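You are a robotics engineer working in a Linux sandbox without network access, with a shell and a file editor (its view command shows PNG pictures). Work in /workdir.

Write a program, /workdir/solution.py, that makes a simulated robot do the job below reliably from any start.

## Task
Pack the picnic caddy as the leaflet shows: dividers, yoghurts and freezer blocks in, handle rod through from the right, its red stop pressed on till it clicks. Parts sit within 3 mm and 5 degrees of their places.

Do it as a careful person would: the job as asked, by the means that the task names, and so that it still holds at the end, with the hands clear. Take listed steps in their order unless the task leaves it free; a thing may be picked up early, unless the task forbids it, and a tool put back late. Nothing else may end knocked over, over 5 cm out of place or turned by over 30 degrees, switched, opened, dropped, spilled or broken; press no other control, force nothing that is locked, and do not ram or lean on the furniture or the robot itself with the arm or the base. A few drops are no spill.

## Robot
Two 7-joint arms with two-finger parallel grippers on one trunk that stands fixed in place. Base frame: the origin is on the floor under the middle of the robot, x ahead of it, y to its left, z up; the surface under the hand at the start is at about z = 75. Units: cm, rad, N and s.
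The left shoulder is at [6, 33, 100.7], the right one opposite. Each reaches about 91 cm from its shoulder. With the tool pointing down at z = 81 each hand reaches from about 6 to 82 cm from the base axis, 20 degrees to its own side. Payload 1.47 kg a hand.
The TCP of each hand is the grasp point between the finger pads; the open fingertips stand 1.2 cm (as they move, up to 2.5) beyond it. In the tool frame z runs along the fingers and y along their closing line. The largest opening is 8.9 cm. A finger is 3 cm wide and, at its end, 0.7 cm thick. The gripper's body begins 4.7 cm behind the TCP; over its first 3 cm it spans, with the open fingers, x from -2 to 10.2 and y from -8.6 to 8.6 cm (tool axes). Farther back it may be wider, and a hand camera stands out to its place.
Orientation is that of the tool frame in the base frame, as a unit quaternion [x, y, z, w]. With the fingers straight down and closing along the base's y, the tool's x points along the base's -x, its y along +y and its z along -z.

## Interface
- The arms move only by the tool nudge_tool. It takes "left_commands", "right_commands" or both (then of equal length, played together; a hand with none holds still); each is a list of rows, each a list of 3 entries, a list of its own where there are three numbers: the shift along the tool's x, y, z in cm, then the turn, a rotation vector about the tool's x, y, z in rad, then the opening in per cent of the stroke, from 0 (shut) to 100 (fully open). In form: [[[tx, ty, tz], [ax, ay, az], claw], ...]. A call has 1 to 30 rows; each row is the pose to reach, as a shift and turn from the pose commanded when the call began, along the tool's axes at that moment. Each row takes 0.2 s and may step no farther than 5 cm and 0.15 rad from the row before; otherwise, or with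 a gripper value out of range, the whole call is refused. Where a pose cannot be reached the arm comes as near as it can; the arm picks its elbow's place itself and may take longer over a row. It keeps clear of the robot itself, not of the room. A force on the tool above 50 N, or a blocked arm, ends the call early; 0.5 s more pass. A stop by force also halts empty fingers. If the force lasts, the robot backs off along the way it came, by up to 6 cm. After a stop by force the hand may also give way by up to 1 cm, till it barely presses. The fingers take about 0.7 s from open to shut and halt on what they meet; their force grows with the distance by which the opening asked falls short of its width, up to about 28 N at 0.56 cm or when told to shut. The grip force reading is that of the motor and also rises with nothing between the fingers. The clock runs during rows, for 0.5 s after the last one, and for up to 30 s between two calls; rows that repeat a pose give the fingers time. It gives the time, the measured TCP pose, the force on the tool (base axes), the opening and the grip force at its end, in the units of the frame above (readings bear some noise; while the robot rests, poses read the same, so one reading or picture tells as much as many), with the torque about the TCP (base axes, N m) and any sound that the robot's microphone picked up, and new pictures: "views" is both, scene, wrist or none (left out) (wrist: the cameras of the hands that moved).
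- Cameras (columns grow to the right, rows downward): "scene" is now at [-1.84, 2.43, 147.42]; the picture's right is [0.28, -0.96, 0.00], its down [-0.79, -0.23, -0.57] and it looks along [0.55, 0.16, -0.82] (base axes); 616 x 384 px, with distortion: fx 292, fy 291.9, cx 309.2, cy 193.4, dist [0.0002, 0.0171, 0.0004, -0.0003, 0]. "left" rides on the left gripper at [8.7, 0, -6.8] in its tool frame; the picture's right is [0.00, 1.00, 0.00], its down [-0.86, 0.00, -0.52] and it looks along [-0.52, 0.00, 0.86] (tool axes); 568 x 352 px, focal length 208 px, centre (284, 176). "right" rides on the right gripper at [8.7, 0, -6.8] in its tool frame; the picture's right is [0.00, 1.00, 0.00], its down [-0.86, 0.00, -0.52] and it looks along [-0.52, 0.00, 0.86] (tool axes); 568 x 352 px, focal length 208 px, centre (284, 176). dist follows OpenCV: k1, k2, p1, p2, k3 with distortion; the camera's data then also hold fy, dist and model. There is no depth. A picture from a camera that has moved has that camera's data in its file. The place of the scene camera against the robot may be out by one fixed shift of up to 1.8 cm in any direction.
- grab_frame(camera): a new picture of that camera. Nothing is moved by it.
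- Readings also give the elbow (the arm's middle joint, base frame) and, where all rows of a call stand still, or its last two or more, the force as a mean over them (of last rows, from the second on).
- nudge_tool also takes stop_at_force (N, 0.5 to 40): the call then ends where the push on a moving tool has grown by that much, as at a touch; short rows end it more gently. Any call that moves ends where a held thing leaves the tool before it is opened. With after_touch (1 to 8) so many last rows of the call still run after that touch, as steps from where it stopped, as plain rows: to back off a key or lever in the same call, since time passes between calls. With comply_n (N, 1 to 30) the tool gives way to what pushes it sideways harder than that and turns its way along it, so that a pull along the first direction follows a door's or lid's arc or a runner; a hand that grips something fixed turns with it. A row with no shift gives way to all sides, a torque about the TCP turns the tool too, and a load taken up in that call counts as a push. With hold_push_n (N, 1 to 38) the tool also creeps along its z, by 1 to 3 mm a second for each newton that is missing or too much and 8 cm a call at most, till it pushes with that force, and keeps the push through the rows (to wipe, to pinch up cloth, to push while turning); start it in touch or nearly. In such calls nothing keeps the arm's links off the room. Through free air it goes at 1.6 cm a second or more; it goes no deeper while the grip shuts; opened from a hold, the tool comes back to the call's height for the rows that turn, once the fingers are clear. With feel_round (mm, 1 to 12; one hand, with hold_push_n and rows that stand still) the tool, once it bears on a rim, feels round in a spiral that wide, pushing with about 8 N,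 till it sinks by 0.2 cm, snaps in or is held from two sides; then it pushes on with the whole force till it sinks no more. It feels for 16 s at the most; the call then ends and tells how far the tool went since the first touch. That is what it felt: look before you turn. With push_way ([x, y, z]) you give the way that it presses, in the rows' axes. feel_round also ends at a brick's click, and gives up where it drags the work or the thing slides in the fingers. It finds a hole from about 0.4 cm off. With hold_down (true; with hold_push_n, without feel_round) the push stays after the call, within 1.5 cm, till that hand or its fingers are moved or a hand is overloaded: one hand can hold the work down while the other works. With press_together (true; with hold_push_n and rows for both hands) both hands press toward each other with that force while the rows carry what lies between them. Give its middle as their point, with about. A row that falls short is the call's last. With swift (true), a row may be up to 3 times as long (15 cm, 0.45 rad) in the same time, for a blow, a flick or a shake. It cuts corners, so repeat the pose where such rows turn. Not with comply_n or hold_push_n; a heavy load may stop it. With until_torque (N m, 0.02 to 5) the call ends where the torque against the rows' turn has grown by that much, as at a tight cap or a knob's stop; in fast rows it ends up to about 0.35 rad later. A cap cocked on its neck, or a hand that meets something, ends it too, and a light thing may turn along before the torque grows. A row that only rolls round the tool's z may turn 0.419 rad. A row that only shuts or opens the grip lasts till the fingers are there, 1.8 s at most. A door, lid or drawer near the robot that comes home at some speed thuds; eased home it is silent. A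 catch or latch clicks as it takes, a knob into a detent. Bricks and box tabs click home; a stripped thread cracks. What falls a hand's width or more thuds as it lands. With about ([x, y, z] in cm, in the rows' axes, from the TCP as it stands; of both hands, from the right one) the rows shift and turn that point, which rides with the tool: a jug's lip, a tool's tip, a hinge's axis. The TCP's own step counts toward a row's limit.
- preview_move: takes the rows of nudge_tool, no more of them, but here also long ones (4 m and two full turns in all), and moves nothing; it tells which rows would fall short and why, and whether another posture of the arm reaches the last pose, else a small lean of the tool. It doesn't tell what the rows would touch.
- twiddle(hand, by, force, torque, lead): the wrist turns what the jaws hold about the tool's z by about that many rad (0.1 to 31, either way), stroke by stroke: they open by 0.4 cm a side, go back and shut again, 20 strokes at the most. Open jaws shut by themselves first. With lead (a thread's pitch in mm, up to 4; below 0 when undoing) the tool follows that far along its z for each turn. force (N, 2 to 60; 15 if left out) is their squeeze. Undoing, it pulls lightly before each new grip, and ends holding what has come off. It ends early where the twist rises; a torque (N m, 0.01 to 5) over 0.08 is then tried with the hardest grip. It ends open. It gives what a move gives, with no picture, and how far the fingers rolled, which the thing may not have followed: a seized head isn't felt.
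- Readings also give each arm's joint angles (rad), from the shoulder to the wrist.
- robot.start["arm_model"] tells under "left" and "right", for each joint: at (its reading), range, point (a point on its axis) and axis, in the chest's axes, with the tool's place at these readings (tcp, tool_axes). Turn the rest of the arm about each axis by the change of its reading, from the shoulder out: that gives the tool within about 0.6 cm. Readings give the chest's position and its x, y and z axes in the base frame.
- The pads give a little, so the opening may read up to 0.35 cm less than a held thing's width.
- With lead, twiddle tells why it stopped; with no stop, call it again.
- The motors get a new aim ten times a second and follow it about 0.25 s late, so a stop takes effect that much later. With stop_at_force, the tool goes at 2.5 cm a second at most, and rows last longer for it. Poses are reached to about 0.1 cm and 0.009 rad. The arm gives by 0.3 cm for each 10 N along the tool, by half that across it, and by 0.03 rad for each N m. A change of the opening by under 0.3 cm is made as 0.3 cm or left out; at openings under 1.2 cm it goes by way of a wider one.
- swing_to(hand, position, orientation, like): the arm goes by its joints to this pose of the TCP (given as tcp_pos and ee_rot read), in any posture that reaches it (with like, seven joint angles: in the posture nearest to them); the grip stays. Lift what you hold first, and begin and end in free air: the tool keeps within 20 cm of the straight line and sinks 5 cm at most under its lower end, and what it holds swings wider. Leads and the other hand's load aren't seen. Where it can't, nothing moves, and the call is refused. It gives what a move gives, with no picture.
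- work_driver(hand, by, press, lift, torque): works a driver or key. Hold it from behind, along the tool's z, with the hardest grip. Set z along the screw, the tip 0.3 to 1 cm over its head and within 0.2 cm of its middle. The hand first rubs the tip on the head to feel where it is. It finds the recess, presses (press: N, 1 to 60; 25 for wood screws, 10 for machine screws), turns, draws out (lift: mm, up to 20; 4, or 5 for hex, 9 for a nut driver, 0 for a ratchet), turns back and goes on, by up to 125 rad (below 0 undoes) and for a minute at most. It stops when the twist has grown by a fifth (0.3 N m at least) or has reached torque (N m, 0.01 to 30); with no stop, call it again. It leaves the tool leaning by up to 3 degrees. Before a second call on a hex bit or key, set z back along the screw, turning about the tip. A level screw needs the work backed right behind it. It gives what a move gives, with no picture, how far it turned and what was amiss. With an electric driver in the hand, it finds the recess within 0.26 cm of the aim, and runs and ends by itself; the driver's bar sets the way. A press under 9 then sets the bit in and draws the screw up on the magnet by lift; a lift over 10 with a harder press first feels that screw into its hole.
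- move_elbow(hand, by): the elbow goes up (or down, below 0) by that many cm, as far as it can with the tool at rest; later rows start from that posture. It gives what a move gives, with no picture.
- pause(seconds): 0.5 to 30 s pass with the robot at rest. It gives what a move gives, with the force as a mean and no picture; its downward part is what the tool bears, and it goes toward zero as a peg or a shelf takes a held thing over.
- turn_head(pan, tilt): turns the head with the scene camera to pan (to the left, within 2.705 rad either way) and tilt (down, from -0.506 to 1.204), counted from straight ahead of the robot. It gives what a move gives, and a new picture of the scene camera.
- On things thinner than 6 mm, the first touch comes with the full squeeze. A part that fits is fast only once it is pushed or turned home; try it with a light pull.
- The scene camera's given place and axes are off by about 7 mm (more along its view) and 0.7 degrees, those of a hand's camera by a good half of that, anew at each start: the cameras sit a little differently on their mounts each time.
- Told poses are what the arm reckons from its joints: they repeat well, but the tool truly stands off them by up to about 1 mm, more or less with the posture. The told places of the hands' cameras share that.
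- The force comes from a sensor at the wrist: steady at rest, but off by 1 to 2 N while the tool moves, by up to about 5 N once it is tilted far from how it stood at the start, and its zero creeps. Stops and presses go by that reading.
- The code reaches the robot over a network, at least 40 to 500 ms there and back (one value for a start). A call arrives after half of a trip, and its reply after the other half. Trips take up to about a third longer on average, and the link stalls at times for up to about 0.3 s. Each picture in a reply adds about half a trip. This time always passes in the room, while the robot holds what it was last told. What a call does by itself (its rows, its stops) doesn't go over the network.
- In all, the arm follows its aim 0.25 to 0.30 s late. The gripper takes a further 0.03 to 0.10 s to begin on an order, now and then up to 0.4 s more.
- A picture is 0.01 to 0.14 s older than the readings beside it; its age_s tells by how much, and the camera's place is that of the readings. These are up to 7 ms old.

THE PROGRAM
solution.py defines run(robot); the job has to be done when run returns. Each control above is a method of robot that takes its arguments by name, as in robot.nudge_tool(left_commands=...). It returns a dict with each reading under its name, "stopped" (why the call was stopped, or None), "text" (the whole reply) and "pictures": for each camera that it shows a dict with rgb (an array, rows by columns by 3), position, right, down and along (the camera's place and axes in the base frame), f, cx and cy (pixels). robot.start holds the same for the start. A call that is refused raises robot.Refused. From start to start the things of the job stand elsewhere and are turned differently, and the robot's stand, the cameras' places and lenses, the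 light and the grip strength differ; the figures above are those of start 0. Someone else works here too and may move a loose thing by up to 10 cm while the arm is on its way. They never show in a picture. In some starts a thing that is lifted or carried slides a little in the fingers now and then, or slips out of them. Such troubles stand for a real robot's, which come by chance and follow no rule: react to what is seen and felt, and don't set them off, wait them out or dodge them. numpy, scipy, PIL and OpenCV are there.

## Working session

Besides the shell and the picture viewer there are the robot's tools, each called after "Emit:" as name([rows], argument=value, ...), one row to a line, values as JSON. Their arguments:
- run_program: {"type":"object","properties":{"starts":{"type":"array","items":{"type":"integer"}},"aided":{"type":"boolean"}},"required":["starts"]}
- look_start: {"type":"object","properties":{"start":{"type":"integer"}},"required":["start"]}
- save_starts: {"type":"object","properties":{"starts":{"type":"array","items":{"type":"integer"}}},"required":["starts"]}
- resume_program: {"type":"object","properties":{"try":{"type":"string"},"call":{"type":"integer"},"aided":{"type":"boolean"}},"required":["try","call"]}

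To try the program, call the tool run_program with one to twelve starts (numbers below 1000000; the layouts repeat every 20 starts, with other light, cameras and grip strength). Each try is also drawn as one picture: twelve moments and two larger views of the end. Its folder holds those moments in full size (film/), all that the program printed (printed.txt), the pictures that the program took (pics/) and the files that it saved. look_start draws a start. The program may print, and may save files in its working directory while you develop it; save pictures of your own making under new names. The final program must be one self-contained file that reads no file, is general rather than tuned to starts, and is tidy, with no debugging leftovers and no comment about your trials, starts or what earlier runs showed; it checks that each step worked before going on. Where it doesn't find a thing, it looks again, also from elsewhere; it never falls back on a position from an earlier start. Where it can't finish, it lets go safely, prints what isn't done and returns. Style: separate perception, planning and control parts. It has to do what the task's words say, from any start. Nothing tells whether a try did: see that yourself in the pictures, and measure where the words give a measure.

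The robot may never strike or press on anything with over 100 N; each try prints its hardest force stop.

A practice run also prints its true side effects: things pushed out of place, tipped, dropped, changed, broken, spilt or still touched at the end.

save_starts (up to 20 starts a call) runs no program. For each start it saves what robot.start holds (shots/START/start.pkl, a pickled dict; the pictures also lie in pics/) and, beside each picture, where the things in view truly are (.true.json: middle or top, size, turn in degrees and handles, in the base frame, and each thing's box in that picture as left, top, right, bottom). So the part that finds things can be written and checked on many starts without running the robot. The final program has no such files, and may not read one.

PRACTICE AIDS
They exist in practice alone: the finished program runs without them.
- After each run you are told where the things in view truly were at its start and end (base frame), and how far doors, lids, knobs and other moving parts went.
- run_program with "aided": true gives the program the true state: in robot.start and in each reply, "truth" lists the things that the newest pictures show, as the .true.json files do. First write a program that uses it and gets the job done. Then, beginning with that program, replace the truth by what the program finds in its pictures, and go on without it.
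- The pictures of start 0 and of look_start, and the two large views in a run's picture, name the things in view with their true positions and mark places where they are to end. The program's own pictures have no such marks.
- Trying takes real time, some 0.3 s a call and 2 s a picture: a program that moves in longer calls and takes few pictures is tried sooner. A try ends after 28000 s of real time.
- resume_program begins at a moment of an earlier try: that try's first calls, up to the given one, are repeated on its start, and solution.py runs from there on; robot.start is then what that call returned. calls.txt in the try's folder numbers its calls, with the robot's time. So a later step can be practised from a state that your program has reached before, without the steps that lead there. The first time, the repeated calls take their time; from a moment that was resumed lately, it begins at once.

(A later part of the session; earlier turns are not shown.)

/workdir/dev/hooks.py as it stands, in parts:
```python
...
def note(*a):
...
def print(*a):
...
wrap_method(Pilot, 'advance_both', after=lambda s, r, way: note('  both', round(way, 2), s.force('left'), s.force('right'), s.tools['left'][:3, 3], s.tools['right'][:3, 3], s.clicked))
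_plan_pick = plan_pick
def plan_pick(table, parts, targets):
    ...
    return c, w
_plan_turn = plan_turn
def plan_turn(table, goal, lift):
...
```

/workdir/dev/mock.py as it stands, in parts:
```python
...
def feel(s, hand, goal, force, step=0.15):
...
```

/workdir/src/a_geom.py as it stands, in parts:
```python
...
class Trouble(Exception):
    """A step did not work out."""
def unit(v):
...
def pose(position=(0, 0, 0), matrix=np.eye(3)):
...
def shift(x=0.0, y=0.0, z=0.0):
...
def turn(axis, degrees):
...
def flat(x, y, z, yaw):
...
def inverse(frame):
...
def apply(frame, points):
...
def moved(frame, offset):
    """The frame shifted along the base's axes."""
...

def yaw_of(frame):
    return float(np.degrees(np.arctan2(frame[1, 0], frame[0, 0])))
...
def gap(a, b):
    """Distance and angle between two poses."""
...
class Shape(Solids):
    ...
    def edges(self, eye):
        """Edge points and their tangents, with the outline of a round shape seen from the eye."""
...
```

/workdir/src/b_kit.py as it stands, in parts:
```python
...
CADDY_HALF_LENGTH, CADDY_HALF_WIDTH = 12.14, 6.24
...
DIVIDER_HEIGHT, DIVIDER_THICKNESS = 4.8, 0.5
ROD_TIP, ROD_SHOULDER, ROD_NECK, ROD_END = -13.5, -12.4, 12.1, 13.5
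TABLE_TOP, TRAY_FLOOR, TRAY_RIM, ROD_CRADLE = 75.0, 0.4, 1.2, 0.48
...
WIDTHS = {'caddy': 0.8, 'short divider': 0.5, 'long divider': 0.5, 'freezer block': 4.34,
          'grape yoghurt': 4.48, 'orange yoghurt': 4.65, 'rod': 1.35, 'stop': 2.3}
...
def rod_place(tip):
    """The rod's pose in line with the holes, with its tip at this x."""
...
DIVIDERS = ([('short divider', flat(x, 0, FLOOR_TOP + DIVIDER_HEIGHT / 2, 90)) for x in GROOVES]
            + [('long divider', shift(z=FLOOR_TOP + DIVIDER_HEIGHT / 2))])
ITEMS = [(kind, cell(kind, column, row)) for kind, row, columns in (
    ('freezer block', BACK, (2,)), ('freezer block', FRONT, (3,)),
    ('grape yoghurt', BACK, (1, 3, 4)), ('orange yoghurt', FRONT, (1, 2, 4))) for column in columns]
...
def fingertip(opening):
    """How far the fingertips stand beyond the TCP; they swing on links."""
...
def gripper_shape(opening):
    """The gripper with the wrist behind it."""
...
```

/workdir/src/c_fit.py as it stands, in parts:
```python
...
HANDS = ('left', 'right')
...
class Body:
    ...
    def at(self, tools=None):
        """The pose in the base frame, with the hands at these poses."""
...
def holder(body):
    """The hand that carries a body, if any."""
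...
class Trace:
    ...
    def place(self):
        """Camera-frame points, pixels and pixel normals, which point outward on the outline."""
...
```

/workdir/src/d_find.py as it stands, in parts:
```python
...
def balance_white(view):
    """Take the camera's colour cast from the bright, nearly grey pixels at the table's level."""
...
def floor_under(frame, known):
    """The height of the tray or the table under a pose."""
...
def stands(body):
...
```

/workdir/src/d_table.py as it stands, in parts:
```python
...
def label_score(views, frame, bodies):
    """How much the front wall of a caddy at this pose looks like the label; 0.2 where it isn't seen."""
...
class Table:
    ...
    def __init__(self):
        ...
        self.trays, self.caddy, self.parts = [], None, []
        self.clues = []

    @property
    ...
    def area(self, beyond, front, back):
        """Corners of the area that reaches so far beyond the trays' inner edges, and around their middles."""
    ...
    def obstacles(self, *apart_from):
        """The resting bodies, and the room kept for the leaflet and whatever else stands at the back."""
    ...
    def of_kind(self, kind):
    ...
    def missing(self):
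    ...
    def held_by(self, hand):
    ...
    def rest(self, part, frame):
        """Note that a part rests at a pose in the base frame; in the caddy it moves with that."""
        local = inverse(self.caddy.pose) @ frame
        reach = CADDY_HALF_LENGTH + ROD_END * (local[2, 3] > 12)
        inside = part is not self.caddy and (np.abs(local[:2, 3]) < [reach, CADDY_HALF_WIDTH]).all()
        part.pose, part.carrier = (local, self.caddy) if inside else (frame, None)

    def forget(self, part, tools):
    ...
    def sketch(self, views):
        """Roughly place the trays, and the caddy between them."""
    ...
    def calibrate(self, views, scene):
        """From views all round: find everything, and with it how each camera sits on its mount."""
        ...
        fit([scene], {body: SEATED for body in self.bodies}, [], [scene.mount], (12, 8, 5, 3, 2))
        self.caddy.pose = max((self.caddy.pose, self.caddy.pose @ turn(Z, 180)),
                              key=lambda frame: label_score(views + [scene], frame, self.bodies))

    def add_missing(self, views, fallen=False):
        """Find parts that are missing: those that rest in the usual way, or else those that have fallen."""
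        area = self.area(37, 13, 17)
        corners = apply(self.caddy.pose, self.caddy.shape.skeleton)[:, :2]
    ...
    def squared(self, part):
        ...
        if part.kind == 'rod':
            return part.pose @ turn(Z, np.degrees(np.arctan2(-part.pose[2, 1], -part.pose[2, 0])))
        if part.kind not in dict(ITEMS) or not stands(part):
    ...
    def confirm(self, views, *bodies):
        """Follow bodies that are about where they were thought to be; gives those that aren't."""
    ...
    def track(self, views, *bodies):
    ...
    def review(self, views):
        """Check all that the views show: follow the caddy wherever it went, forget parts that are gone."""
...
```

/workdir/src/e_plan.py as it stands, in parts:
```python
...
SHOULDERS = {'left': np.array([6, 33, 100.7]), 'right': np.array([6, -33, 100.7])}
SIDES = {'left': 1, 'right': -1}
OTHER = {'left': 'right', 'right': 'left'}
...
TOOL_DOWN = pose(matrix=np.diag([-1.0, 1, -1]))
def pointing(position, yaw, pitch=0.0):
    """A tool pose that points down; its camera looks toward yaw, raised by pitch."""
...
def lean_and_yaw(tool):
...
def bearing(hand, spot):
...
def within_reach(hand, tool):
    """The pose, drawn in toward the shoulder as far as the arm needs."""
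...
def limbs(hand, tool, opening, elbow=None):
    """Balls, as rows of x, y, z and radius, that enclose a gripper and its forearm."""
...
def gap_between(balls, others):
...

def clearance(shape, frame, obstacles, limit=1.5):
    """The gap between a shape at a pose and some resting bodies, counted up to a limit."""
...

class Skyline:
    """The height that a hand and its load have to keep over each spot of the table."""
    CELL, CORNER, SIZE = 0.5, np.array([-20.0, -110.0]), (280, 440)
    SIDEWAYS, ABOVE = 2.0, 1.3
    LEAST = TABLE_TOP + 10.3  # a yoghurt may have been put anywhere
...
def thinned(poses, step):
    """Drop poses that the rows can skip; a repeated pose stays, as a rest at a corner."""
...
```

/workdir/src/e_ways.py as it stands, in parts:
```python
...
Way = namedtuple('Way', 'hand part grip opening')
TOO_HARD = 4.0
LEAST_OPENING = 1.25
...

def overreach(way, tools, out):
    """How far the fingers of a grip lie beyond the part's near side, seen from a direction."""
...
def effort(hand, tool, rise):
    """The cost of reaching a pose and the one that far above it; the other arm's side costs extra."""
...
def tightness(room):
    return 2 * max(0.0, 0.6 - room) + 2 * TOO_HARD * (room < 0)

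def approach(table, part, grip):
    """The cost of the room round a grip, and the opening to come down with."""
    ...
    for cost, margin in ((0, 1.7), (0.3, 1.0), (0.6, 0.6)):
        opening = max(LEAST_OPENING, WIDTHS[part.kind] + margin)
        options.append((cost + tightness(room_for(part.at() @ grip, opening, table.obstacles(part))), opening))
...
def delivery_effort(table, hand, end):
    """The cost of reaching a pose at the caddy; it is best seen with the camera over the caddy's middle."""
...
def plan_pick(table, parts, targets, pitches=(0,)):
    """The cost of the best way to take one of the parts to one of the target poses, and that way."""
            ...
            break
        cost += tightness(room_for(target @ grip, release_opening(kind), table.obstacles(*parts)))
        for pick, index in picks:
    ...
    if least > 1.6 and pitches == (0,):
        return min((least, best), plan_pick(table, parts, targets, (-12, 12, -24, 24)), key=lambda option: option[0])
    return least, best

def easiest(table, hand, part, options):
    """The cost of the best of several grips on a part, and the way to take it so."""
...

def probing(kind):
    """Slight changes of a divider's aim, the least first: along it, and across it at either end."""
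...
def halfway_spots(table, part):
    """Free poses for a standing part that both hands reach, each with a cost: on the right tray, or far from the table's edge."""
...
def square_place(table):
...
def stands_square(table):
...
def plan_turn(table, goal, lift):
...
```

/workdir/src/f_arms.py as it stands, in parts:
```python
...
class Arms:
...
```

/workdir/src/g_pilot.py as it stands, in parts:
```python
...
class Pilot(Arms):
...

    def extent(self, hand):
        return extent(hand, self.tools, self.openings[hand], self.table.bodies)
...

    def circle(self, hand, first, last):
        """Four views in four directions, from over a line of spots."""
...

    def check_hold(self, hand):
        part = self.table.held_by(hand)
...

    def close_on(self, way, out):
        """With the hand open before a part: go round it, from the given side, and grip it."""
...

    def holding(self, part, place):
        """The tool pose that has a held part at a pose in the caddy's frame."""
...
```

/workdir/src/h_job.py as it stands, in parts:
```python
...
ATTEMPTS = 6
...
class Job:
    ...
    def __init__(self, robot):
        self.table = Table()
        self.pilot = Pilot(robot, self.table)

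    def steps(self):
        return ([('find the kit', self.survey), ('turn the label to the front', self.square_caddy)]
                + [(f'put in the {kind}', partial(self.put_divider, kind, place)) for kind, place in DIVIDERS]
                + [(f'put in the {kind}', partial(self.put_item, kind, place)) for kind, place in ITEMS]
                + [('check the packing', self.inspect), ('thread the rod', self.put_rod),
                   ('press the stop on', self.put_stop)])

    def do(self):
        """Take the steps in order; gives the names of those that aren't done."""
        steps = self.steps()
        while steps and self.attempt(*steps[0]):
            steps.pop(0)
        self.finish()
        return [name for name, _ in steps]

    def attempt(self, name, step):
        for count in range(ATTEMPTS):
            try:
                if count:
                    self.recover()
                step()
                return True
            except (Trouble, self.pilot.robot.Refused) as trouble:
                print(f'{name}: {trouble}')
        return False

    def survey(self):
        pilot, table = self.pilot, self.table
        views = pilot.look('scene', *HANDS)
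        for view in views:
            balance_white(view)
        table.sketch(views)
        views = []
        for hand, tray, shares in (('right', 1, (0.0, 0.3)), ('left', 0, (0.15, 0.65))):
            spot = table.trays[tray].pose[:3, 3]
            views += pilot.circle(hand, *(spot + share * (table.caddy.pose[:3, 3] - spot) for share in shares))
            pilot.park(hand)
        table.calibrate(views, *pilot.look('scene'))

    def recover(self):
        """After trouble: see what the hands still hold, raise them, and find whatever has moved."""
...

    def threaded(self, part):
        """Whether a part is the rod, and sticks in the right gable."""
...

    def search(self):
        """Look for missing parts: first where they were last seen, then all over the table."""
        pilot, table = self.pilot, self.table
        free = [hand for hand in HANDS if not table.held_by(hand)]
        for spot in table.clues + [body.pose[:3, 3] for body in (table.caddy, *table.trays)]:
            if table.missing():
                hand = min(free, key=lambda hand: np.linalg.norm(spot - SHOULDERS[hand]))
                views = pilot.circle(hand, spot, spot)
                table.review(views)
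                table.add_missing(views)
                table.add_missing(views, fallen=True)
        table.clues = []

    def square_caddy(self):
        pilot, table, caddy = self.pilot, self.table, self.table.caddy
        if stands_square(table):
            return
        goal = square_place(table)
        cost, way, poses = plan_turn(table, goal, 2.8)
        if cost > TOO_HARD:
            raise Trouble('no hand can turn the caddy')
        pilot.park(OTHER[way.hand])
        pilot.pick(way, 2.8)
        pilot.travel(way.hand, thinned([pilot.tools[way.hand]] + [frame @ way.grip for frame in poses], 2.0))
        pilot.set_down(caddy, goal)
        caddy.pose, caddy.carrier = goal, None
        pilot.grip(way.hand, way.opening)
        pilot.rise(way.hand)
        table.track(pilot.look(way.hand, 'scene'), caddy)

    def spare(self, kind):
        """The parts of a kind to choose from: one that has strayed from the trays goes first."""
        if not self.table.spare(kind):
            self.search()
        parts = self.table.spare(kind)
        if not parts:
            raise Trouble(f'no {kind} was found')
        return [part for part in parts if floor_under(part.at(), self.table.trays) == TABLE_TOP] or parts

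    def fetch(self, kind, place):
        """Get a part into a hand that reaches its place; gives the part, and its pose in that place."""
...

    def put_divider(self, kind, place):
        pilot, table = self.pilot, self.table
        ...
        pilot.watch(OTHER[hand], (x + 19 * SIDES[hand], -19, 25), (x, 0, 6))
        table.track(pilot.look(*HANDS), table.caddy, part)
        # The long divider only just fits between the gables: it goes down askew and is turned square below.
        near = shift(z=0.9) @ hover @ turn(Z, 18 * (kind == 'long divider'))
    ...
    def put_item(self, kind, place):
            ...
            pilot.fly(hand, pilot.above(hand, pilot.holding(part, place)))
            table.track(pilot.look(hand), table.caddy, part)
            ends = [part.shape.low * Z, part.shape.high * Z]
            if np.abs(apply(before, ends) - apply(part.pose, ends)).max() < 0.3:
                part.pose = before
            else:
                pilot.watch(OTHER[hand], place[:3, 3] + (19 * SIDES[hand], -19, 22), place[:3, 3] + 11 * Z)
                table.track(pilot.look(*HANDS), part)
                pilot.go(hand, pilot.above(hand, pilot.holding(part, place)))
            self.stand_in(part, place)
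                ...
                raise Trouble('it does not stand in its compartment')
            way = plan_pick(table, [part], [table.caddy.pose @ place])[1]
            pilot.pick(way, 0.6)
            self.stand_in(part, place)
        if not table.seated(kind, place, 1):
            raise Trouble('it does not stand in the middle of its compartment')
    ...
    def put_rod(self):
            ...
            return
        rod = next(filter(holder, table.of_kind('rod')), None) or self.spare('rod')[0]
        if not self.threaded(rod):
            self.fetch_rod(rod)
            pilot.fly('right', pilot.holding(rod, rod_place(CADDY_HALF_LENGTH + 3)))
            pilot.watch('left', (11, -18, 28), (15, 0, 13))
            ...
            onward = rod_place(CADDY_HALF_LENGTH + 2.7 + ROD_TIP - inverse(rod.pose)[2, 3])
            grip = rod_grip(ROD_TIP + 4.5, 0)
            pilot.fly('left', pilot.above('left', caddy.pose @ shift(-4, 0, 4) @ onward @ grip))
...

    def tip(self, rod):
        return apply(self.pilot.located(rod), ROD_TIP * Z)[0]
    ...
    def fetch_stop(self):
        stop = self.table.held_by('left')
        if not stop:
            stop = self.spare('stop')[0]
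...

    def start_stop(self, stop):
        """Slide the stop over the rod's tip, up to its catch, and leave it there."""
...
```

```bash
cd /workdir; cp -r src old/src_021pre; python - <<'EOF'
def sub(s,old,new,n=1):
    assert s.count(old)>=1,old
    return s.replace(old,new) if n==0 else s.replace(old,new,n)
def between(s,a,b,new):
    i=s.index(a); j=s.index(b,i) if b else len(s)
    return s[:i]+new+s[j:]

s=open('src/a_geom.py').read()
s=sub(s,'''def yaw_of(frame):''','''def spun(frame, toward):
    """The frame turned about its z axis till its x axis points toward a direction, as nearly as it can."""
    return frame @ turn(Z, np.degrees(np.arctan2(toward @ frame[:3, 1], toward @ frame[:3, 0])))


def yaw_of(frame):''')
open('src/a_geom.py','w').write(s)

s=open('src/d_table.py').read()
s=sub(s,"return part.pose @ turn(Z, np.degrees(np.arctan2(-part.pose[2, 1], -part.pose[2, 0])))","return spun(part.pose, -Z)")
s=sub(s,"area = self.area(37, 13, 17)","area = self.area(37, 13, 19 if fallen else 17)")
s=sub(s,'''        """Note that a part rests at a pose in the base frame; in the caddy it moves with that."""
        local = inverse(self.caddy.pose) @ frame
        reach = CADDY_HALF_LENGTH + ROD_END * (local[2, 3] > 12)
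        inside = part is not self.caddy and (np.abs(local[:2, 3]) < [reach, CADDY_HALF_WIDTH]).all()
        part.pose, part.carrier = (local, self.caddy) if inside else (frame, None)
''','''        """Note that a body rests at a pose in the base frame; in the caddy it moves with that."""
        if part is self.caddy:
            part.pose, part.carrier = flat(*frame[:2, 3], TABLE_TOP, yaw_of(frame)), None
            return
        local = inverse(self.caddy.pose) @ frame
        reach = CADDY_HALF_LENGTH + ROD_END * (local[2, 3] > 12)
        inside = (np.abs(local[:2, 3]) < [reach, CADDY_HALF_WIDTH]).all()
        part.pose, part.carrier = (local, self.caddy) if inside else (frame, None)
''')
open('src/d_table.py','w').write(s)

s=open('src/e_plan.py').read()
s=between(s,'def clearance(','class Skyline','''def separation(a, b, relative, limit):
    """The gap between two shapes, counted up to a limit; relative is the first one's pose in the other's frame."""
    least = limit
    for shape, other, transform in ((a, b, relative), (b, a, inverse(relative))):
        points = apply(transform, shape.skeleton)
        points = points[((points > other.low - limit) & (points < other.high + limit)).all(1)]
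        if len(points):
            least = min(least, float(other.depth(points).min()))
    return least


def clearance(shape, frame, obstacles, limit=1.5):
    """The gap between a shape at a pose and some resting bodies, counted up to a limit."""
    return min(separation(shape, body.shape, inverse(body.at()) @ frame, limit) for body in obstacles)


def upward(tool):
    """The most nearly upward direction in which the pads can slide off what lies between them."""
    return unit(Z - tool[2, 1] * tool[:3, 1])


def room_for(tool, opening, obstacles):
    """The gripper's least gap from the obstacles and the table, on its way down to a pose."""
    shape = gripper_shape(round(opening, 1))
    above_table = apply(tool, shape.skeleton)[:, 2].min() - TABLE_TOP
    return min(above_table, *(clearance(shape, moved(tool, rise * upward(tool)), obstacles) for rise in (0, 1.5, 3.5, 6)))


''')
s=sub(s,"SIDEWAYS, ABOVE = 2.0, 1.3","SIDEWAYS, ABOVE = 2.0, 1.8")
open('src/e_plan.py','w').write(s)

s=open('src/e_ways.py').read()
s=between(s,'TOO_HARD = 4.0','def overreach(','''TOO_HARD = 10.0
LEAST_OPENING = 1.25
SLANTS = (-12, 12, -24, 24)


def spins(kind):
    """The turns about its upright that leave a part the same."""
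    return range(0, 360, 180 if 'divider' in kind else 90 if kind == 'freezer block' else 10)


def grips(kind, pitches=(0,)):
    """Tool poses in the frame of a divider, yoghurt or block that take it by its top, as it goes in.

    Each has a cost, which is higher where it is shallow, off the middle or slanted.
    """
    if 'divider' in kind:
        heights, offsets = ((0, -0.7), (0.6, 0.5)), (0,) if 'short' in kind else (-2.84, 2.84)
    elif kind == 'freezer block':
        heights, offsets = ((0, 1.0), (0.6, 2.0), (0.9, 2.7)), (0,)
    else:
        heights, offsets = ((0, 1.8), (0.4, 2.6), (0.9, 3.5)), (0, -0.6, 0.6)
    back = shift(z=1 - fingertip(WIDTHS[kind]))
    return [(cost + abs(pitch) / 30 + abs(offset) / 3 * ('yoghurt' in kind),
             turn(Z, yaw) @ pointing((offset, 0, height + 1), 0, pitch) @ back)
            for pitch, (cost, height), offset, yaw in product(pitches, heights, offsets, spins(kind))]


def side_grips(kind):
    """Grips, with their costs, on a fallen divider, yoghurt or block that leave its top free for the other hand."""
    if 'divider' in kind:
        stations = (-3.9, 3.9) if 'short' in kind else (-2.84, 2.84, -8.5, 8.5)
        frames = [(cost, shift(x) @ turn(X, 90) @ shift(z=-depth))
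                  for x in stations for cost, depth in ((0, 1.2), (0.3, 0.6), (0.6, 0.15))]
        frames += [(0, shift(x) @ turn(Y, np.sign(x) * pitch) @ shift(z=-0.7)) for x in stations for pitch in (90, 135)]
    else:
        frames = [(abs(z + 0.3) / 3 + abs(pitch - 90) / 100 + cost, shift(z=z) @ turn(Y, pitch) @ shift(z=-depth))
                  for z in (-0.3, -2.0, 1.0) for pitch in (90, 115, 140) for cost, depth in ((0, 1.5), (0.5, 0.7))]
    frames = [(cost + 1, turn(Z, yaw) @ frame @ TOOL_DOWN @ turn(Z, roll))
              for (cost, frame), yaw, roll in product(frames, spins(kind), (0, 180))]
    return [(cost, frame @ shift(z=-fingertip(width(kind, frame)))) for cost, frame in frames]


def rod_grip(hand, along, depth=1.2):
    return turn(Y, -90) @ pointing((along, 0, fingertip(WIDTHS['rod']) - depth), 180 * (hand == 'right'))


def rod_grips(hand, stations):
    """Grips on the rod at stations along it, the first of them the best."""
    return [(0.3 * index + cost, rod_grip(hand, along, depth))
            for index, along in enumerate(stations) for cost, depth in ((0, 1.2), (0.8, 0.55))]


def stop_grips():
    """Grips that leave the stop's open end free: slanted for one that stands, square for one that lies."""
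    frames = ((0, pointing((0.74, 0, 2.4), 0, -45)), (1, pointing((fingertip(WIDTHS['stop']) - 0.85, 0, 0.9), 0, -90)))
    return [(cost, turn(Z, yaw) @ frame) for cost, frame in frames for yaw in spins('stop')]


def width(kind, grip):
    """How wide a part is between the pads; a divider may be taken across its edges."""
    return DIVIDER_HEIGHT if 'divider' in kind and abs(grip[2, 1]) > 0.7 else WIDTHS[kind]


def release_opening(kind, grip):
    return max(LEAST_OPENING, width(kind, grip) + 0.45)


''')
s=sub(s,"return 2 * max(0.0, 0.6 - room) + 2 * TOO_HARD * (room < 0)","return 2 * max(0.0, 0.6 - room) + 4 * (room < 0) + 2 * TOO_HARD * (room < -0.3)")
s=sub(s,"opening = max(LEAST_OPENING, WIDTHS[part.kind] + margin)","opening = max(LEAST_OPENING, width(part.kind, grip) + margin)")
s=sub(s,"release_opening(kind), table.obstacles(*parts)))","release_opening(kind, grip), table.obstacles(*parts)))")
s=sub(s,"targets, (-12, 12, -24, 24))","targets, SLANTS)")
s=between(s,'def easiest(','def probing(','''def cheapest(options, surcharge):
    """The least total of some (cost, option) pairs, and that option; the costly surcharge is worked out only as needed."""
    least, best = np.inf, None
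    for cost, option in sorted(options, key=lambda pair: pair[0])[:150]:
        if cost >= least:
            break
        total = cost + surcharge(option)
        if total < least:
            least, best = total, option
    return least, best


def plan_lift(table, parts, choices):
    """The cost of the best way to take up one of the parts however it lies, and that way.

    choices maps each hand to the grips that it may use.
    """
    options = []
    for part, hand in product(parts, choices):
        for cost, grip in choices[hand]:
            tool = part.at() @ grip
            if tool[2, 2] < -0.6:
                slant = abs(tool[2, 0]) * (part.kind != 'stop') + 3 * abs(tool[2, 1])
                options.append((cost + slant + effort(hand, tool, 12), (hand, part, grip)))
    cost, best = cheapest(options, lambda option: approach(table, *option[1:])[0])
    return cost, best and Way(*best, approach(table, *best[1:])[1])


def plan_fetch(table, parts, place):
    """The cost of the best way to take up one of the parts for a place in the caddy, and that way.

    Parts that have strayed into the caddy go first, and fallen ones last, when there is more room round them.
    """
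    def rank(part):
        return part.carrier is None, part.at()[2, 2] < 0.97, floor_under(part.at(), table.trays)

    kind, plans = parts[0].kind, []
    for level in sorted(set(map(rank, parts))):
        group = [part for part in parts if rank(part) == level]
        if level[1]:
            plans.append(plan_lift(table, group, dict.fromkeys(HANDS, grips(kind, (0, -24, 24)) + side_grips(kind))))
        else:
            targets = [table.caddy.pose @ place @ turn(Z, yaw) for yaw in ((0, 180) if 'divider' in kind else (0,))]
            plans.append(plan_pick(table, group, targets))
        if plans[-1][0] < 5:
            return plans[-1]
    return min(plans, key=lambda plan: plan[0])


def plan_delivery(table, hand, part, place, options):
    """Of some grips with their costs, the one with which a hand best puts a part in its place."""
    target = table.caddy.pose @ place
    return cheapest([(cost + delivery_effort(table, hand, target @ grip), grip) for cost, grip in options],
                    lambda grip: tightness(room_for(target @ grip, release_opening(part.kind, grip), table.obstacles(part))))[1]


def best_spin(table, part, place):
    """The place, turned to suit the hand that holds the part; a yoghurt or block is turned only if need be."""
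    held = inverse(part.pose)
    options = [(0.7 * (yaw > 0 and 'divider' not in part.kind), turn(Z, yaw) @ held) for yaw in spins(part.kind)]
    return place @ plan_delivery(table, part.carrier, part, place, options) @ part.pose


def meeting_point(table):
    """Where the hands pass things to each other: over the caddy, or nearer the robot's middle."""
    y = table.caddy.pose[1, 3]
    return apply(table.caddy.pose, (2 + y - np.clip(y, -15, 15), -4, 20))


def plan_handover(table, part, place):
    """For a part that is held by its side: the pose to hold it out in, and the other hand's grip on its top.

    The hands lean apart equally, each to its own side.
    """
    giver, taker, held = part.carrier, OTHER[part.carrier], inverse(part.pose)
    opening = round(width(part.kind, held) + 1.9, 1)
    giving, taking = gripper_shape(opening), gripper_shape(round(WIDTHS[part.kind] + 1.9, 1))
    final = plan_delivery(table, taker, part, place, grips(part.kind, (0, *SLANTS)))
    options = []
    for yaw, swing in product(spins(part.kind), (0, -25, 25, -50, 50)):
        grip = turn(Z, yaw) @ final
        up, side = unit(-grip[:3, 2] - held[:3, 2]), SIDES[giver] * unit(grip[:3, 2] - held[:3, 2])
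        frame = pose(meeting_point(table), turn(Z, swing)[:3, :3] @ np.array([np.cross(side, up), side, up]))
        cost = abs(swing) / 100 + effort(giver, frame @ held, 4) + effort(taker, frame @ grip, 4)
        options.append((cost, (frame, grip)))

    def crowding(option):
        frame, grip = option
        room = min(separation(taking, giving, part.pose @ grip @ shift(z=-back), 1.5) for back in (0, 2, 4))
        arms = gap_between(limbs(giver, frame @ held, opening), limbs(taker, frame @ grip @ shift(z=-6), opening))
        return tightness(room - 0.4) + tightness(arms - 1)

    return cheapest(options, crowding)


''')
open('src/e_ways.py','w').write(s)

s=open('src/g_pilot.py').read()
s=between(s,'    def circle(','    def check_hold(','''    def circle(self, hand, first, last, variation=0):
        """Four views in four directions, from over a line of spots; variations look from higher up and askew."""
        stations = list(zip((50, 140, 230, 310), (12, 0, 12, 0), np.linspace(first, last, 4)))
        views = []
        for roll, pitch, (x, y, _) in stations[::1 if self.state[f'{hand}_joint angles'][6] < 0 else -1]:
            spot = (max(x, 42), y, TABLE_TOP + 24 + 6 * (variation % 2))
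            yaw = bearing(hand, spot) + SIDES[hand] * (roll + 15 * (variation % 3) * np.sign(180 - roll))
            self.fly(hand, self.above(hand, within_reach(hand, pointing(spot, yaw, pitch))))
            views += self.look(hand)
        return views

''')
s=between(s,'    def close_on(','    def holding(','''    def squeeze(self, hand, kind, expected):
        """Grip a part, a yoghurt no harder than it needs; tells whether it is there with about that width."""
        for opening in (expected - np.array([0.33, 0.63, 0.93]) if 'yoghurt' in kind else [0]):
            if self.grip(hand, opening) - opening > 0.17:
                return -0.6 < self.openings[hand] - expected < 0.4
        return False

    def close_on(self, way, out):
        """With the hand open before a part: go round it, from the given side, and grip it."""
        hand, part, grip, opening = way
        goal = part.at(self.tools) @ grip
        self.go(hand, moved(goal, (overreach(way, self.tools, out) + 0.7) * out))
        on_floor = 'divider' in part.kind and overreach(way, self.tools, out) < 0.5
        if self.feel(hand, moved(goal, -0.6 * on_floor * out), 4 if on_floor else 7, 0.1 if on_floor else 0.4):
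            if (self.tools[hand] - goal)[:3, 3] @ out > 0.35:
                raise Trouble(f'the fingers met something on their way to the {part.kind}')
            self.go(hand, moved(self.tools[hand], 0.25 * out))
        if not self.squeeze(hand, part.kind, width(part.kind, grip)):
            self.grip(hand, opening)
            raise Trouble(f'the {part.kind} is not between the fingers')
        frame = inverse(self.tools[hand]) @ part.at(self.tools)
        part.pose, part.carrier = moved(frame, -(frame @ grip)[1, 3] * Y), hand

    def pick(self, way, lift=2.5):
        hand, part, grip, opening = way
        out = upward(part.at() @ grip)
        self.rise(hand)
        self.grip(hand, opening)
        self.fly(hand, moved(part.at() @ grip, (overreach(way, self.tools, out) + 1.8) * out))
        self.table.track(self.look(hand), *filter(None, [part.carrier, part]))
        part.origin = part.at()
        self.close_on(way, out)
        self.go(hand, moved(self.tools[hand], lift * Z), 0.8)
        self.check_hold(hand)

    def take_over(self, part, hand, grip, distance=1.3):
        """Take a part that the other hand holds, after a look from a distance; that hand lets go and draws back."""
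        giver, way = part.carrier, Way(hand, part, grip, WIDTHS[part.kind] + 1.9)
        goal = part.at(self.tools) @ grip
        self.grip(hand, way.opening)
        self.fly(hand, goal @ shift(z=-overreach(way, self.tools, -goal[:3, 2]) - distance))
        self.table.track(self.look(*HANDS), part)
        self.close_on(way, -goal[:3, 2])
        self.grip(giver, self.openings[giver] + 1.9)
        self.go(giver, self.tools[giver] @ shift(z=-4 if part.kind == 'rod' else -6))

    def let_go(self, part, opening=None, away=None):
        hand, grip = part.carrier, inverse(part.pose)
        way = Way(hand, part, grip, opening or release_opening(part.kind, grip))
        self.table.rest(part, part.at(self.tools))
        self.grip(hand, way.opening)
        self.go(hand, moved(self.tools[hand], (overreach(way, self.tools, Z) + 1.8) * Z if away is None else away), 1.0)

''')
s=sub(s,'''    def extent(self, hand):''','''    def glance(self, pan):
        """Turn the head, and look down at the table."""
        self.note(self.robot.turn_head(pan=pan, tilt=0.96))
        return self.look('scene')

    def extent(self, hand):''')
open('src/g_pilot.py','w').write(s)
EOF
```

```text
(no output)
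```

```bash
cd /workdir; cat > dev/ed.py <<'EOF'
class F:
    def __init__(s,name): s.p='/workdir/'+name; s.s=open(s.p).read()
    def sub(s,old,new,n=1):
        assert old in s.s,old
        s.s=s.s.replace(old,new) if n==0 else s.s.replace(old,new,n); return s
    def between(s,a,b,new):
        i=s.s.index(a); j=s.s.index(b,i) if b else len(s.s)
        s.s=s.s[:i]+new+s.s[j:]; return s
    def __enter__(s): return s
    def __exit__(s,t,*a):
        if t is None: open(s.p,'w').write(s.s)
EOF
python - <<'EOF'
import sys; sys.path.insert(0,'dev')
from ed import F
with F('src/e_ways.py') as f:
    f.between("        frames = [(cost, shift(x) @ turn(X, 90)","    else:\n        frames = [(abs(z",'''        frames = [(cost + abs(tilt) / 40,
                   shift(x) @ turn(X, 90 + tilt) @ shift(z=-depth - DIVIDER_HEIGHT / 2 * abs(np.sin(np.radians(tilt)))))
                  for x in stations for tilt in range(-36, 37, 12) for cost, depth in ((0, 1.2), (0.3, 0.6), (0.6, 0.15))]
''')
    f.sub("return DIVIDER_HEIGHT if 'divider' in kind and abs(grip[2, 1]) > 0.7 else WIDTHS[kind]",
          "edgewise = 'divider' in kind and abs(grip[2, 1]) > 0.5\n    return np.abs(grip[1:3, 1]) @ (DIVIDER_THICKNESS, DIVIDER_HEIGHT) if edgewise else WIDTHS[kind]")
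with F('src/g_pilot.py') as f:
    f.between("        on_floor = 'divider'","            self.grip(hand, opening)\n            raise Trouble(f'the {part.kind} is not between",'''        growth = fingertip(expected) - fingertip(opening)
        low = apply(goal, fingertip(expected) * Z)[2] < floor_under(goal, self.table.trays) + 0.25
        if self.feel(hand, moved(goal, -low * (growth + 0.5) * out), *((4, 0.1) if low else (7, 0.4))):
            if (self.tools[hand] - goal)[:3, 3] @ out > 0.35:
                raise Trouble(f'the fingers met something on their way to the {part.kind}')
            self.go(hand, moved(self.tools[hand], (growth + 0.08) * out))
        if not self.squeeze(hand, part.kind, expected):
''')
    f.sub('''        """With the hand open before a part: go round it, from the given side, and grip it."""
        hand, part, grip, opening = way
        goal = part.at(self.tools) @ grip
''','''        """With the hand open before a part: go round it, from the given side, and grip it.

        Where the fingertips have to go low, they feel for the floor first.
        """
        hand, part, grip, opening = way
        goal, expected = part.at(self.tools) @ grip, width(part.kind, grip)
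''')
    f.sub("-low * (growth + 0.5) * out","-(growth + 0.5) * low * out")
with F('src/h_job.py') as f:
    f.sub('''        self.pilot = Pilot(robot, self.table)
''','''        self.pilot = Pilot(robot, self.table)
        self.vain_looks = 0
''')
    f.between("    def steps(self):","    def threaded(",'''    def steps(self):
        """Each step's name, its action, and whether it can be made up for when the packing is checked."""
        return ([('find the kit', self.survey, False), ('turn the label to the front', self.square_caddy, False)]
                + [(f'put in the {kind}', partial(self.put_divider, kind, place), False) for kind, place in DIVIDERS]
                + [(f'put in the {kind}', partial(self.put_item, kind, place), True) for kind, place in ITEMS]
                + [('put in all yoghurts and freezer blocks', self.inspect, False),
                   ('thread the rod', self.put_rod, False), ('press the stop on', self.put_stop, False)])

    def do(self):
        """Take the steps in order; gives the names of those that aren't done."""
        steps = self.steps()
        while steps and (self.attempt(*steps[0][:2]) or steps[0][2]):
            steps.pop(0)
        self.finish()
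        return [name for name, _, _ in steps]

    def attempt(self, name, step):
        for count in range(ATTEMPTS):
            try:
                if count:
                    self.recover()
                step()
                return True
            except (Trouble, self.pilot.robot.Refused) as trouble:
                print(f'{name}: {trouble}')
        return False

    def survey(self):
        pilot, table = self.pilot, self.table
        views = pilot.look('scene', *HANDS)
        for view in views:
            balance_white(view)
        for pan in (0.6, -0.6, 0.1) if self.vain_looks else ():
            views += pilot.glance(pan)
        self.vain_looks += 1
        table.sketch(views)
        views = []
        for hand, tray, shares in (('right', 1, (0.0, 0.3)), ('left', 0, (0.15, 0.65))):
            spot = table.trays[tray].pose[:3, 3]
            spots = [spot + share * (table.caddy.pose[:3, 3] - spot) for share in shares]
            views += pilot.circle(hand, *spots, self.vain_looks - 1)
            pilot.park(hand)
        table.calibrate(views, *pilot.look('scene'))
        self.vain_looks = 0

    def recover(self):
        """After trouble: see what the hands still hold, raise them, and find whatever has moved."""
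        pilot, table = self.pilot, self.table
        if not table.known:
            return
        for hand in HANDS:
            part = table.held_by(hand)
            if part is table.caddy:
                self.drop_off(hand)
            elif part and not pilot.holds(hand):
                table.forget(part, pilot.tools)
                pilot.grip(hand, release_opening(part.kind, inverse(part.pose)))
        for hand in HANDS:
            if not self.threaded(table.held_by(hand)):
                pilot.rise(hand)
        table.review(pilot.look('scene', *HANDS))
        self.search()

''')
    f.between("    def search(self):","    def put_divider(",'''    def search(self):
        """Look for missing parts: first where they were last seen, then all over the table."""
        pilot, table = self.pilot, self.table
        free = [hand for hand in HANDS if not table.held_by(hand)]
        for spot in table.clues + [body.pose[:3, 3] for body in (table.caddy, *table.trays)]:
            if table.missing() and self.vain_looks < 3:
                hand = min(free, key=lambda hand: np.linalg.norm(spot - SHOULDERS[hand]))
                views = pilot.circle(hand, spot, spot, self.vain_looks)
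                table.review(views)
                table.add_missing(views)
                table.add_missing(views, fallen=True)
        table.clues = []
        self.vain_looks = self.vain_looks + 1 if table.missing() else 0

    def square_caddy(self):
        pilot, table, caddy = self.pilot, self.table, self.table.caddy
        if stands_square(table):
            return
        goal = square_place(table)
        cost, way, poses = plan_turn(table, goal, 2.8)
        if cost > 2 * TOO_HARD:
            raise Trouble('no hand can turn the caddy')
        pilot.park(OTHER[way.hand])
        pilot.pick(way, 2.8)
        pilot.travel(way.hand, thinned([pilot.tools[way.hand]] + [frame @ way.grip for frame in poses], 2.0))
        pilot.set_down(caddy, goal)
        table.rest(caddy, goal)
        pilot.grip(way.hand, way.opening)
        pilot.rise(way.hand)
        views = pilot.look(way.hand, 'scene')
        table.track(views, caddy)
        table.read_label(views)
        if not stands_square(table):
            raise Trouble('the caddy does not face the front')

    def spare(self, kind):
        if not self.table.spare(kind):
            self.search()
        if not self.table.spare(kind):
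            raise Trouble(f'no {kind} was found')
        return self.table.spare(kind)

    def in_hand(self, kind):
        """The part of a kind that is held already, if any; anything else is put back."""
        for hand in HANDS:
            part = self.table.held_by(hand)
            if part and part.kind != kind:
                self.put_back(hand)
        return next(filter(holder, self.table.of_kind(kind)), None)

    def take(self, cost, way, what):
        if cost > 2 * TOO_HARD:
            raise Trouble(f'there is no way to take the {what}')
        if 'divider' not in what and what != 'stop':
            self.pilot.park(OTHER[way.hand])
        self.pilot.pick(way)
        return way.part

    def fetch(self, kind, place):
        """Get a part by its top into a hand that reaches its place; gives the part, and its pose in that place."""
        table, part = self.table, self.in_hand(kind)
        if not part:
            cost, way = plan_fetch(table, self.spare(kind), place)
            if TOO_HARD < cost < 2 * TOO_HARD and 'divider' not in kind and stands(way.part):
                cost, way = plan_fetch(table, [self.bring_halfway(way.part)], place)
            part = self.take(cost, way, kind)
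        if part.pose[2, 2] > -0.6:
            self.hand_over(part, place)
        return part, best_spin(table, part, place)

    def hand_over(self, part, place):
        """Pass a part that is held by its side to the other hand, which takes it by its top."""
        pilot, giver = self.pilot, part.carrier
        cost, (frame, grip) = plan_handover(self.table, part, place)
        if cost > 2 * TOO_HARD:
            self.put_back(giver)
            raise Trouble(f'there is no way to hand the {part.kind} over')
        pilot.park(OTHER[giver])
        pilot.fly(giver, pilot.above(giver, frame @ inverse(part.pose)))
        pilot.take_over(part, OTHER[giver], grip, 3.5)

    def bring_halfway(self, part):
        """Set a part down where the other hand can take it on."""
        pilot, table = self.pilot, self.table
        spots = halfway_spots(table, part)
        if not spots:
            raise Trouble(f'there is no room to hand the {part.kind} over')
        least = min(cost for cost, _ in spots)
        spots = [spot for cost, spot in spots if cost < least + 0.4]
        cost, way = plan_pick(table, [part], spots)
        self.take(cost, way, part.kind)
        spot = min(spots, key=lambda spot: effort(way.hand, spot @ way.grip, 10)
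                   + tightness(room_for(spot @ way.grip, way.opening, table.obstacles())))
        pilot.fly(way.hand, pilot.above(way.hand, spot @ inverse(part.pose)))
        pilot.set_down(part, spot)
        pilot.let_go(part)
        return part

''')
    f.between("            table.track(pilot.look(hand), table.caddy, part)\n            ends","                part.pose = before",'''            astray = table.confirm(pilot.look(hand), table.caddy, part)
            ends = [part.shape.low * Z, part.shape.high * Z]
            if not astray and np.abs(apply(before, ends) - apply(part.pose, ends)).max() < 0.3:
''')
    f.sub('''                table.track(pilot.look(*HANDS), part)
                pilot.go(hand, pilot.above''','''                table.track(pilot.look(*HANDS), table.caddy, part)
                pilot.go(hand, pilot.above''')
    f.sub('''            way = plan_pick(table, [part], [table.caddy.pose @ place])[1]
            pilot.pick(way, 0.6)
            self.stand_in(part, place)
''','''            place = min((place @ turn(Z, yaw) for yaw in spins(kind)), key=lambda option: gap(option, part.pose)[1])
            pilot.pick(plan_pick(table, [part], [table.caddy.pose @ place])[1], 0.6)
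            self.stand_in(part, place)
''')
    f.between("        rod = next(filter(holder, table.of_kind('rod'))","            pilot.fly('right', pilot.holding(rod, rod_place(CADDY",'''        rod = self.in_hand('rod') or (table.of_kind('rod') or self.spare('rod'))[0]
        if self.threaded(rod) and not holder(rod):
            choices = {'left': rod_grips('left', (ROD_TIP + 4.5, -6.5)), 'right': rod_grips('right', (5.5, 8, 10.3))}
            pilot.pick(plan_lift(table, [rod], choices)[1], 0)
        if not self.threaded(rod):
            self.fetch_rod(rod)
''')
    f.sub("grip = rod_grip(ROD_TIP + 4.5, 0)","grip = rod_grip('left', ROD_TIP + 4.5)")
    f.between("        pilot, table, caddy = self.pilot, self.table, self.table.caddy\n        if not holder(rod):","    def tip(",'''        pilot, table = self.pilot, self.table
        if not holder(rod):
            choices = {'right': rod_grips('right', (5.5, 7.5, 3.5, 10)), 'left': rod_grips('left', (-4.5, -6.5, -2, 0))}
            choices['left'] = [(cost + 0.3, grip) for cost, grip in choices['left']]
            self.take(*plan_lift(table, [rod], choices), 'rod')
        if rod.carrier == 'left':
            meeting = pose(meeting_point(table), table.caddy.pose @ turn(Y, 90))
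            pilot.fly('left', pilot.above('left', meeting @ inverse(rod.pose)))
            pilot.take_over(rod, 'right', rod_grip('right', ROD_NECK - 1.8))

''')
    f.between("        stop = self.table.held_by('left')\n","    def start_stop(",'''        stop = self.in_hand('stop')
        if not stop:
            stop = self.take(*plan_lift(self.table, self.spare('stop'), {'left': stop_grips()}), 'stop')
            stop.pose = spun(stop.pose, -Z)
        return stop

''')
with F('src/d_table.py') as f:
    f.sub("        self.clues = []\n","        self.known, self.clues = False, []\n")
    f.sub('''        self.caddy.pose = max((self.caddy.pose, self.caddy.pose @ turn(Z, 180)),
                              key=lambda frame: label_score(views + [scene], frame, self.bodies))
''','''        self.read_label(views + [scene])
        self.known = True

    def read_label(self, views):
        """Tell the empty caddy's front from its back."""
        self.caddy.pose = max((self.caddy.pose, self.caddy.pose @ turn(Z, 180)),
                              key=lambda frame: label_score(views, frame, self.bodies))
''')
with F('dev/hooks.py') as f:
    f.between("_plan_pick = plan_pick","_plan_turn =",'''def noted(fn):
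    def g(table, parts, *a):
        t0 = time.time(); c, w = fn(table, parts, *a)
        note('  plan', parts[0].kind, round(c, 2), *([w.hand, w.part.at()[:3, 3], 'tool z', (w.part.at() @ w.grip)[:3, 2], 'grip', w.grip[:3, 3], 'yaw', round(lean_and_yaw(w.part.at() @ w.grip)[1]), 'open', round(w.opening, 2)] if w else []), f'{time.time() - t0:.1f}s')
        return c, w
    return g
plan_fetch, plan_lift = noted(plan_fetch), noted(plan_lift)
_plan_handover = plan_handover
def plan_handover(*a):
    t0 = time.time(); r = _plan_handover(*a); note('  handover', round(r[0], 2), r[1][0][:3, 2], r[1][1][:3, 3], r[1][1][:3, 2], f'{time.time() - t0:.1f}s'); return r
''')
EOF
cat dev/mock.py dev/allmock.sh
```

```text
# kinematic mock with perfect perception: checks planning, crowding, reach and clearances
exec(open('/workdir/dev/lib1.py').read())
import traceback
class Mock:
    class Refused(Exception): pass
    def __init__(s, start):
        s.start = dict(pickle.load(open(f'/workdir/shots/{start}/start.pkl', 'rb'))); s.st = s.start; s.n = 0; s.width = {}; s.worst = {}; s.step = ''
    def low(s, key, v):
        if v < s.worst.get(key, (9e9,))[0]: s.worst[key] = (round(v, 2), s.step)
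    def nudge_tool(s, **kw):
        s.n += 1; st = dict(s.st); P = s.job.pilot; T = s.job.table
        for h in HANDS:
            rows = kw.get(h + '_commands')
            if not rows: continue
            assert len(rows) <= 30
            o = P.tools[h]; last = np.eye(4)
            for t, r, c in rows:
                f = pose(t, rotation(r)); d, a = gap(last, f); last = f
                assert d <= 5.001 and a <= 8.6, ('row', d, a)
                s.low('gap', gap_between(limbs(h, o @ f, P.openings[h]), P.limbs(OTHER[h]))); s.low('-strain', -strain(h, o @ f))
                if s.check: s.low('room', clearance(gripper_shape(round(P.openings[h], 1)), o @ f, [b for b in T.obstacles() if b is not s.target and b is not s.released and not (b.kind in ('rod', 'stop') and b.carrier)]))
            f = o @ last; _, e, roll = posture(h, f); w = c / 100 * FULL_OPENING
            if w > s.width.get(h, 0): s.width[h] = 0
            st.update({h + '_tcp_pos': f[:3, 3], h + '_ee_rot': Rotation.from_matrix(f[:3, :3]).as_quat(), h + '_elbow': e, h + '_opening': max(w, s.width.get(h, 0)), h + '_joint angles': [0] * 6 + [np.radians(roll)]})
        st['stopped'] = None; s.st = st
        if len(kw) == 2 and 'left_commands' in kw and 'right_commands' in kw: s.press = getattr(s, 'press', 0) + 1; st['heard'] = 'snap' if s.press == 9 else None
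        return st
    def move_elbow(s, hand, by): s.st = dict(s.st, **{hand + '_elbow': posture(hand, s.job.pilot.tools[hand])[1]}); return s.st
Pilot.look = lambda s, *c: []
Table.confirm = lambda s, v, *b: []
Table.review = lambda s, v: None
Table.sketch = lambda s, v: None
Table.calibrate = lambda s, *v: None
_close = Pilot.close_on
def close_on(s, way, out): s.robot.target = way.part; s.robot.closing = way; s.robot.grips.append(f'{way.part.kind[0]}{way.hand[0].upper()}' + (f'/{angle_between(way.grip[:3, 2], -Z):.0f}' if way.part.kind in dict(ITEMS) and way.grip[2, 2] > -.99 else '') + f'*{(inverse(s.table.frame) @ way.part.at(s.tools))[1, 3]:.0f}' * (floor_under(way.part.at(s.tools), s.table.trays) == 75)); _close(s, way, out); s.robot.closing = None
Pilot.close_on = close_on
_grip = Pilot.grip
def grip(s, hand, opening):
    if s.robot.closing: s.robot.width[hand] = WIDTHS[s.robot.closing.part.kind]
    return _grip(s, hand, opening)
Pilot.grip = grip
_let = Pilot.let_go
def let_go(s, part, *a): s.robot.released = part; _let(s, part, *a)
Pilot.let_go = let_go
def feel(s, hand, goal, force, step=0.15):
    short = {(4, 0.12): 1.0, (5, 0.17): 0.4, (6, 0.12): 1.4, (2.5, 0.1): 0.8}.get((force, step), 0)
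    if short: goal = moved(goal, short * unit((s.tools[hand] - goal)[:3, 3]))
    s.follow(hand, line(s.tools[hand], goal, max(step, 0.5))); return bool(short)
Pilot.feel = feel
_att = Job.attempt
def attempt(s, name, step): s.pilot.robot.step = name; return _att(s, name, step)
Job.attempt = attempt
def make(start, check=True):
    R = Mock(start); R.check = check; R.grips = []; R.target = R.closing = R.released = None; J = R.job = Job(R); T = J.table; B = true_bodies(start)
    T.trays = B[:2]; T.caddy = [b for b in B if b.kind == 'caddy'][0]; T.parts = [b for b in B[2:] if b.kind != 'caddy']
    for p in T.parts: p.pose = T.squared(p)
    return R, J, T
if __name__ == '__main__':
    for start in map(int, sys.argv[1:]):
        R, J, T = make(start); t0 = time.time()
        try: undone = J.do()
        except Exception: undone = traceback.format_exc()[-250:]
        print(start, 'calls', R.n, undone[:1] if isinstance(undone, list) else undone, *[f'{k} {v[0]:.2f} {v[1][-6:]},' for k, v in R.worst.items()], round(time.time() - t0), *R.grips, flush=True)
export OMP_NUM_THREADS=1 OPENBLAS_NUM_THREADS=1
cd /workdir; python dev/mock.py 0 1 2 3 4 5 6 7 8 9 > /tmp/mock_a.txt 2>&1 & python dev/mock.py 10 11 12 13 14 15 16 17 18 19 > /tmp/mock_b.txt 2>&1; wait; cat /tmp/mock_a.txt /tmp/mock_b.txt
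```

```bash
cd /workdir; grep -h "  grip" runs/020_start2[789]/notes.txt | awk '{print $5,$6,$(NF-3),$(NF-1),$NF}' | sort | uniq -c | sort -k2 | awk '{print}' | head -60 | cut -c1-70 | column -c 200; python - <<'EOF'
import sys; sys.path.insert(0,'dev')
from ed import F
with F('dev/mock.py') as f:
    f.sub("WIDTHS[s.robot.closing.part.kind]","width(s.robot.closing.part.kind, s.robot.closing.grip)")
    f.sub("Table.calibrate = lambda s, *v: None","Table.calibrate = lambda s, *v: setattr(s, 'known', True)\nTable.read_label = lambda s, v: None")
    f.sub("                if s.check: s.low('room'","                if s.check and np.linalg.norm((o @ f - P.tools[OTHER[h]])[:3, 3]) < 25: s.low('hands', separation(gripper_shape(round(P.openings[h], 1)), gripper_shape(round(P.openings[OTHER[h]], 1)), inverse(P.tools[OTHER[h]]) @ o @ f, 1.5))\n                if s.check: s.low('room'")
EOF
bash dev/allmock.sh | cut -c1-250
```

```text
0 calls 280 [] gap 1.73  block, -strain -1.35 he kit, room -0.05 top on, hands 1.50 ivider, 29 cL*6 sL sL sL lL fL fR gL gL gR oL oL oR rL rR*2 rL*6 sL
1 calls 267 [] gap 0.93  block, -strain -1.54 he kit, room -0.05 top on, hands 1.50 ivider, 27 sL sL sL lL fL fR gL gL gR oL oL oR rL rR*4 rL*8 sL
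2 calls 264 [] gap 0.97 oghurt, -strain -1.31 oghurt, room -0.05 top on, hands 1.50 ivider, 44 sL sL sL lL fR/24 fR gL gR/12 gR oL oL/12 oR rL rR*3 rL*7 sL
3 calls 277 [] gap 2.12  block, -strain -1.25 he kit, room -0.05 top on, hands 1.50 ivider, 27 cL*9 sL sL sL lL fL fR gL gL gR oL oL oR rL rR*1 rL*5 sL
4 calls 278 [] gap 1.12 ivider, -strain -0.82 oghurt, room -0.05 top on, hands 1.50 ivider, 44 cL*5 sL sL sL lL fL/12 fR/12 gL gL gL/24 oL oL oL rL rR*1 rL*5 sL
5 calls 268 [] gap 1.23 he rod, -strain -1.12 he kit, room -0.05 top on, hands 0.61 he rod, 38 sL sL sL lL fR fR gR gR gR oL oR oR rL rR*6 rL*10 sL
6 calls 276 [] gap 2.80 he rod, -strain -1.50 he kit, room -0.05 top on, hands 1.50 ivider, 26 cL*13 sL sL sL lL fR fR gR gR gR oR oR oR rL rR*5 rL*9 sL
7 calls 269 [] gap 1.23 he rod, -strain -1.07 oghurt, room -0.05 top on, hands 0.61 he rod, 32 sL sL sL lL fR/24 fR gL gL/12 gR oL oL oR rL rR*6 rL*10 sL
8 calls 276 [] gap 2.71 he rod, -strain -0.88 he kit, room -0.05 top on, hands 1.50 ivider, 29 cL*6 sL sL sL lL fR fR gL gR gR oL oR oR rL rR*2 rL*6 sL
9 calls 268 [] gap 1.49  block, -strain -1.20 he kit, room -0.05 top on, hands 1.50 ivider, 27 sL sL sL lL fL fR gL gL gL oL oL oL rL rR*6 rL*10 sL
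10 calls 276 [] gap 1.75 he rod, -strain -1.52 he kit, room -0.05 top on, hands 1.05 he rod, 27 cL*6 sL sL sL lL fR fR gR gR gR oR oR oR rL rR*2 rL*6 sL
11 calls 277 [] gap 1.86  block, -strain -1.28 he kit, room -0.05 top on, hands 1.50 ivider, 27 cL*9 sL sL sL lL fL fL gL gL gL oL oL oL rL rR*1 rL*5 sL
12 calls 277 [] gap 0.96 top on, -strain -1.08 he kit, room -0.05 top on, hands 0.61 he rod, 27 cL*12 sL sL sL lL fR fR gL gR gR oL oR oR rL rR*4 rL*8 sL
13 calls 267 [] gap 1.71 ivider, -strain -0.78 he kit, room -0.05 top on, hands 1.50 ivider, 26 sL sL sL lL fR fR gL gR gR oL oR oR rL rR*5 rL*9 sL
14 calls 256 [] gap 1.28 oghurt, -strain -1.12 he kit, room -0.05 top on, hands 1.08 oghurt, 43 sL sL sL lL fR fR gL gR gR oL oL oL rR rL*7 sL
15 calls 267 [] gap 1.23 he rod, -strain -1.26 he kit, room -0.05 top on, hands 0.61 he rod, 45 sL sL sL lL fR/24 fR gL gR/12 gR oL oL oR rL rR*1 rL*5 sL
16 calls 273 [] gap 2.27 he rod, -strain -1.01 he kit, room -0.05 top on, hands 1.50 ivider, 45 cL*8 sL sL sL lL fR fR gL gR gR oL oL oL rL rR*1 rL*5 sL
17 calls 280 [] gap 1.23 he rod, -strain -1.10 he kit, room -0.05 top on, hands 0.61 he rod, 28 cL*10 sL sL sL lL fR fR gL gR gR oL oR oR rL rR*2 rL*6 sL
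18 calls 282 [] gap 1.70 ivider, -strain -1.26 he kit, room -0.05 top on, hands 1.50 ivider, 27 cL*7 sL sL sL lL fL/12 fR gL gL gR oL oL oR rL rR*-0 rL*4 sL
19 calls 280 [] gap 1.23 he rod, -strain -1.11 he kit, room -0.05 top on, hands 0.61 he rod, 26 cL*7 sL sL sL lL fR fR gL gR gR oL oR oR rL rR*3 rL*7 sLbash: column: command not found
```

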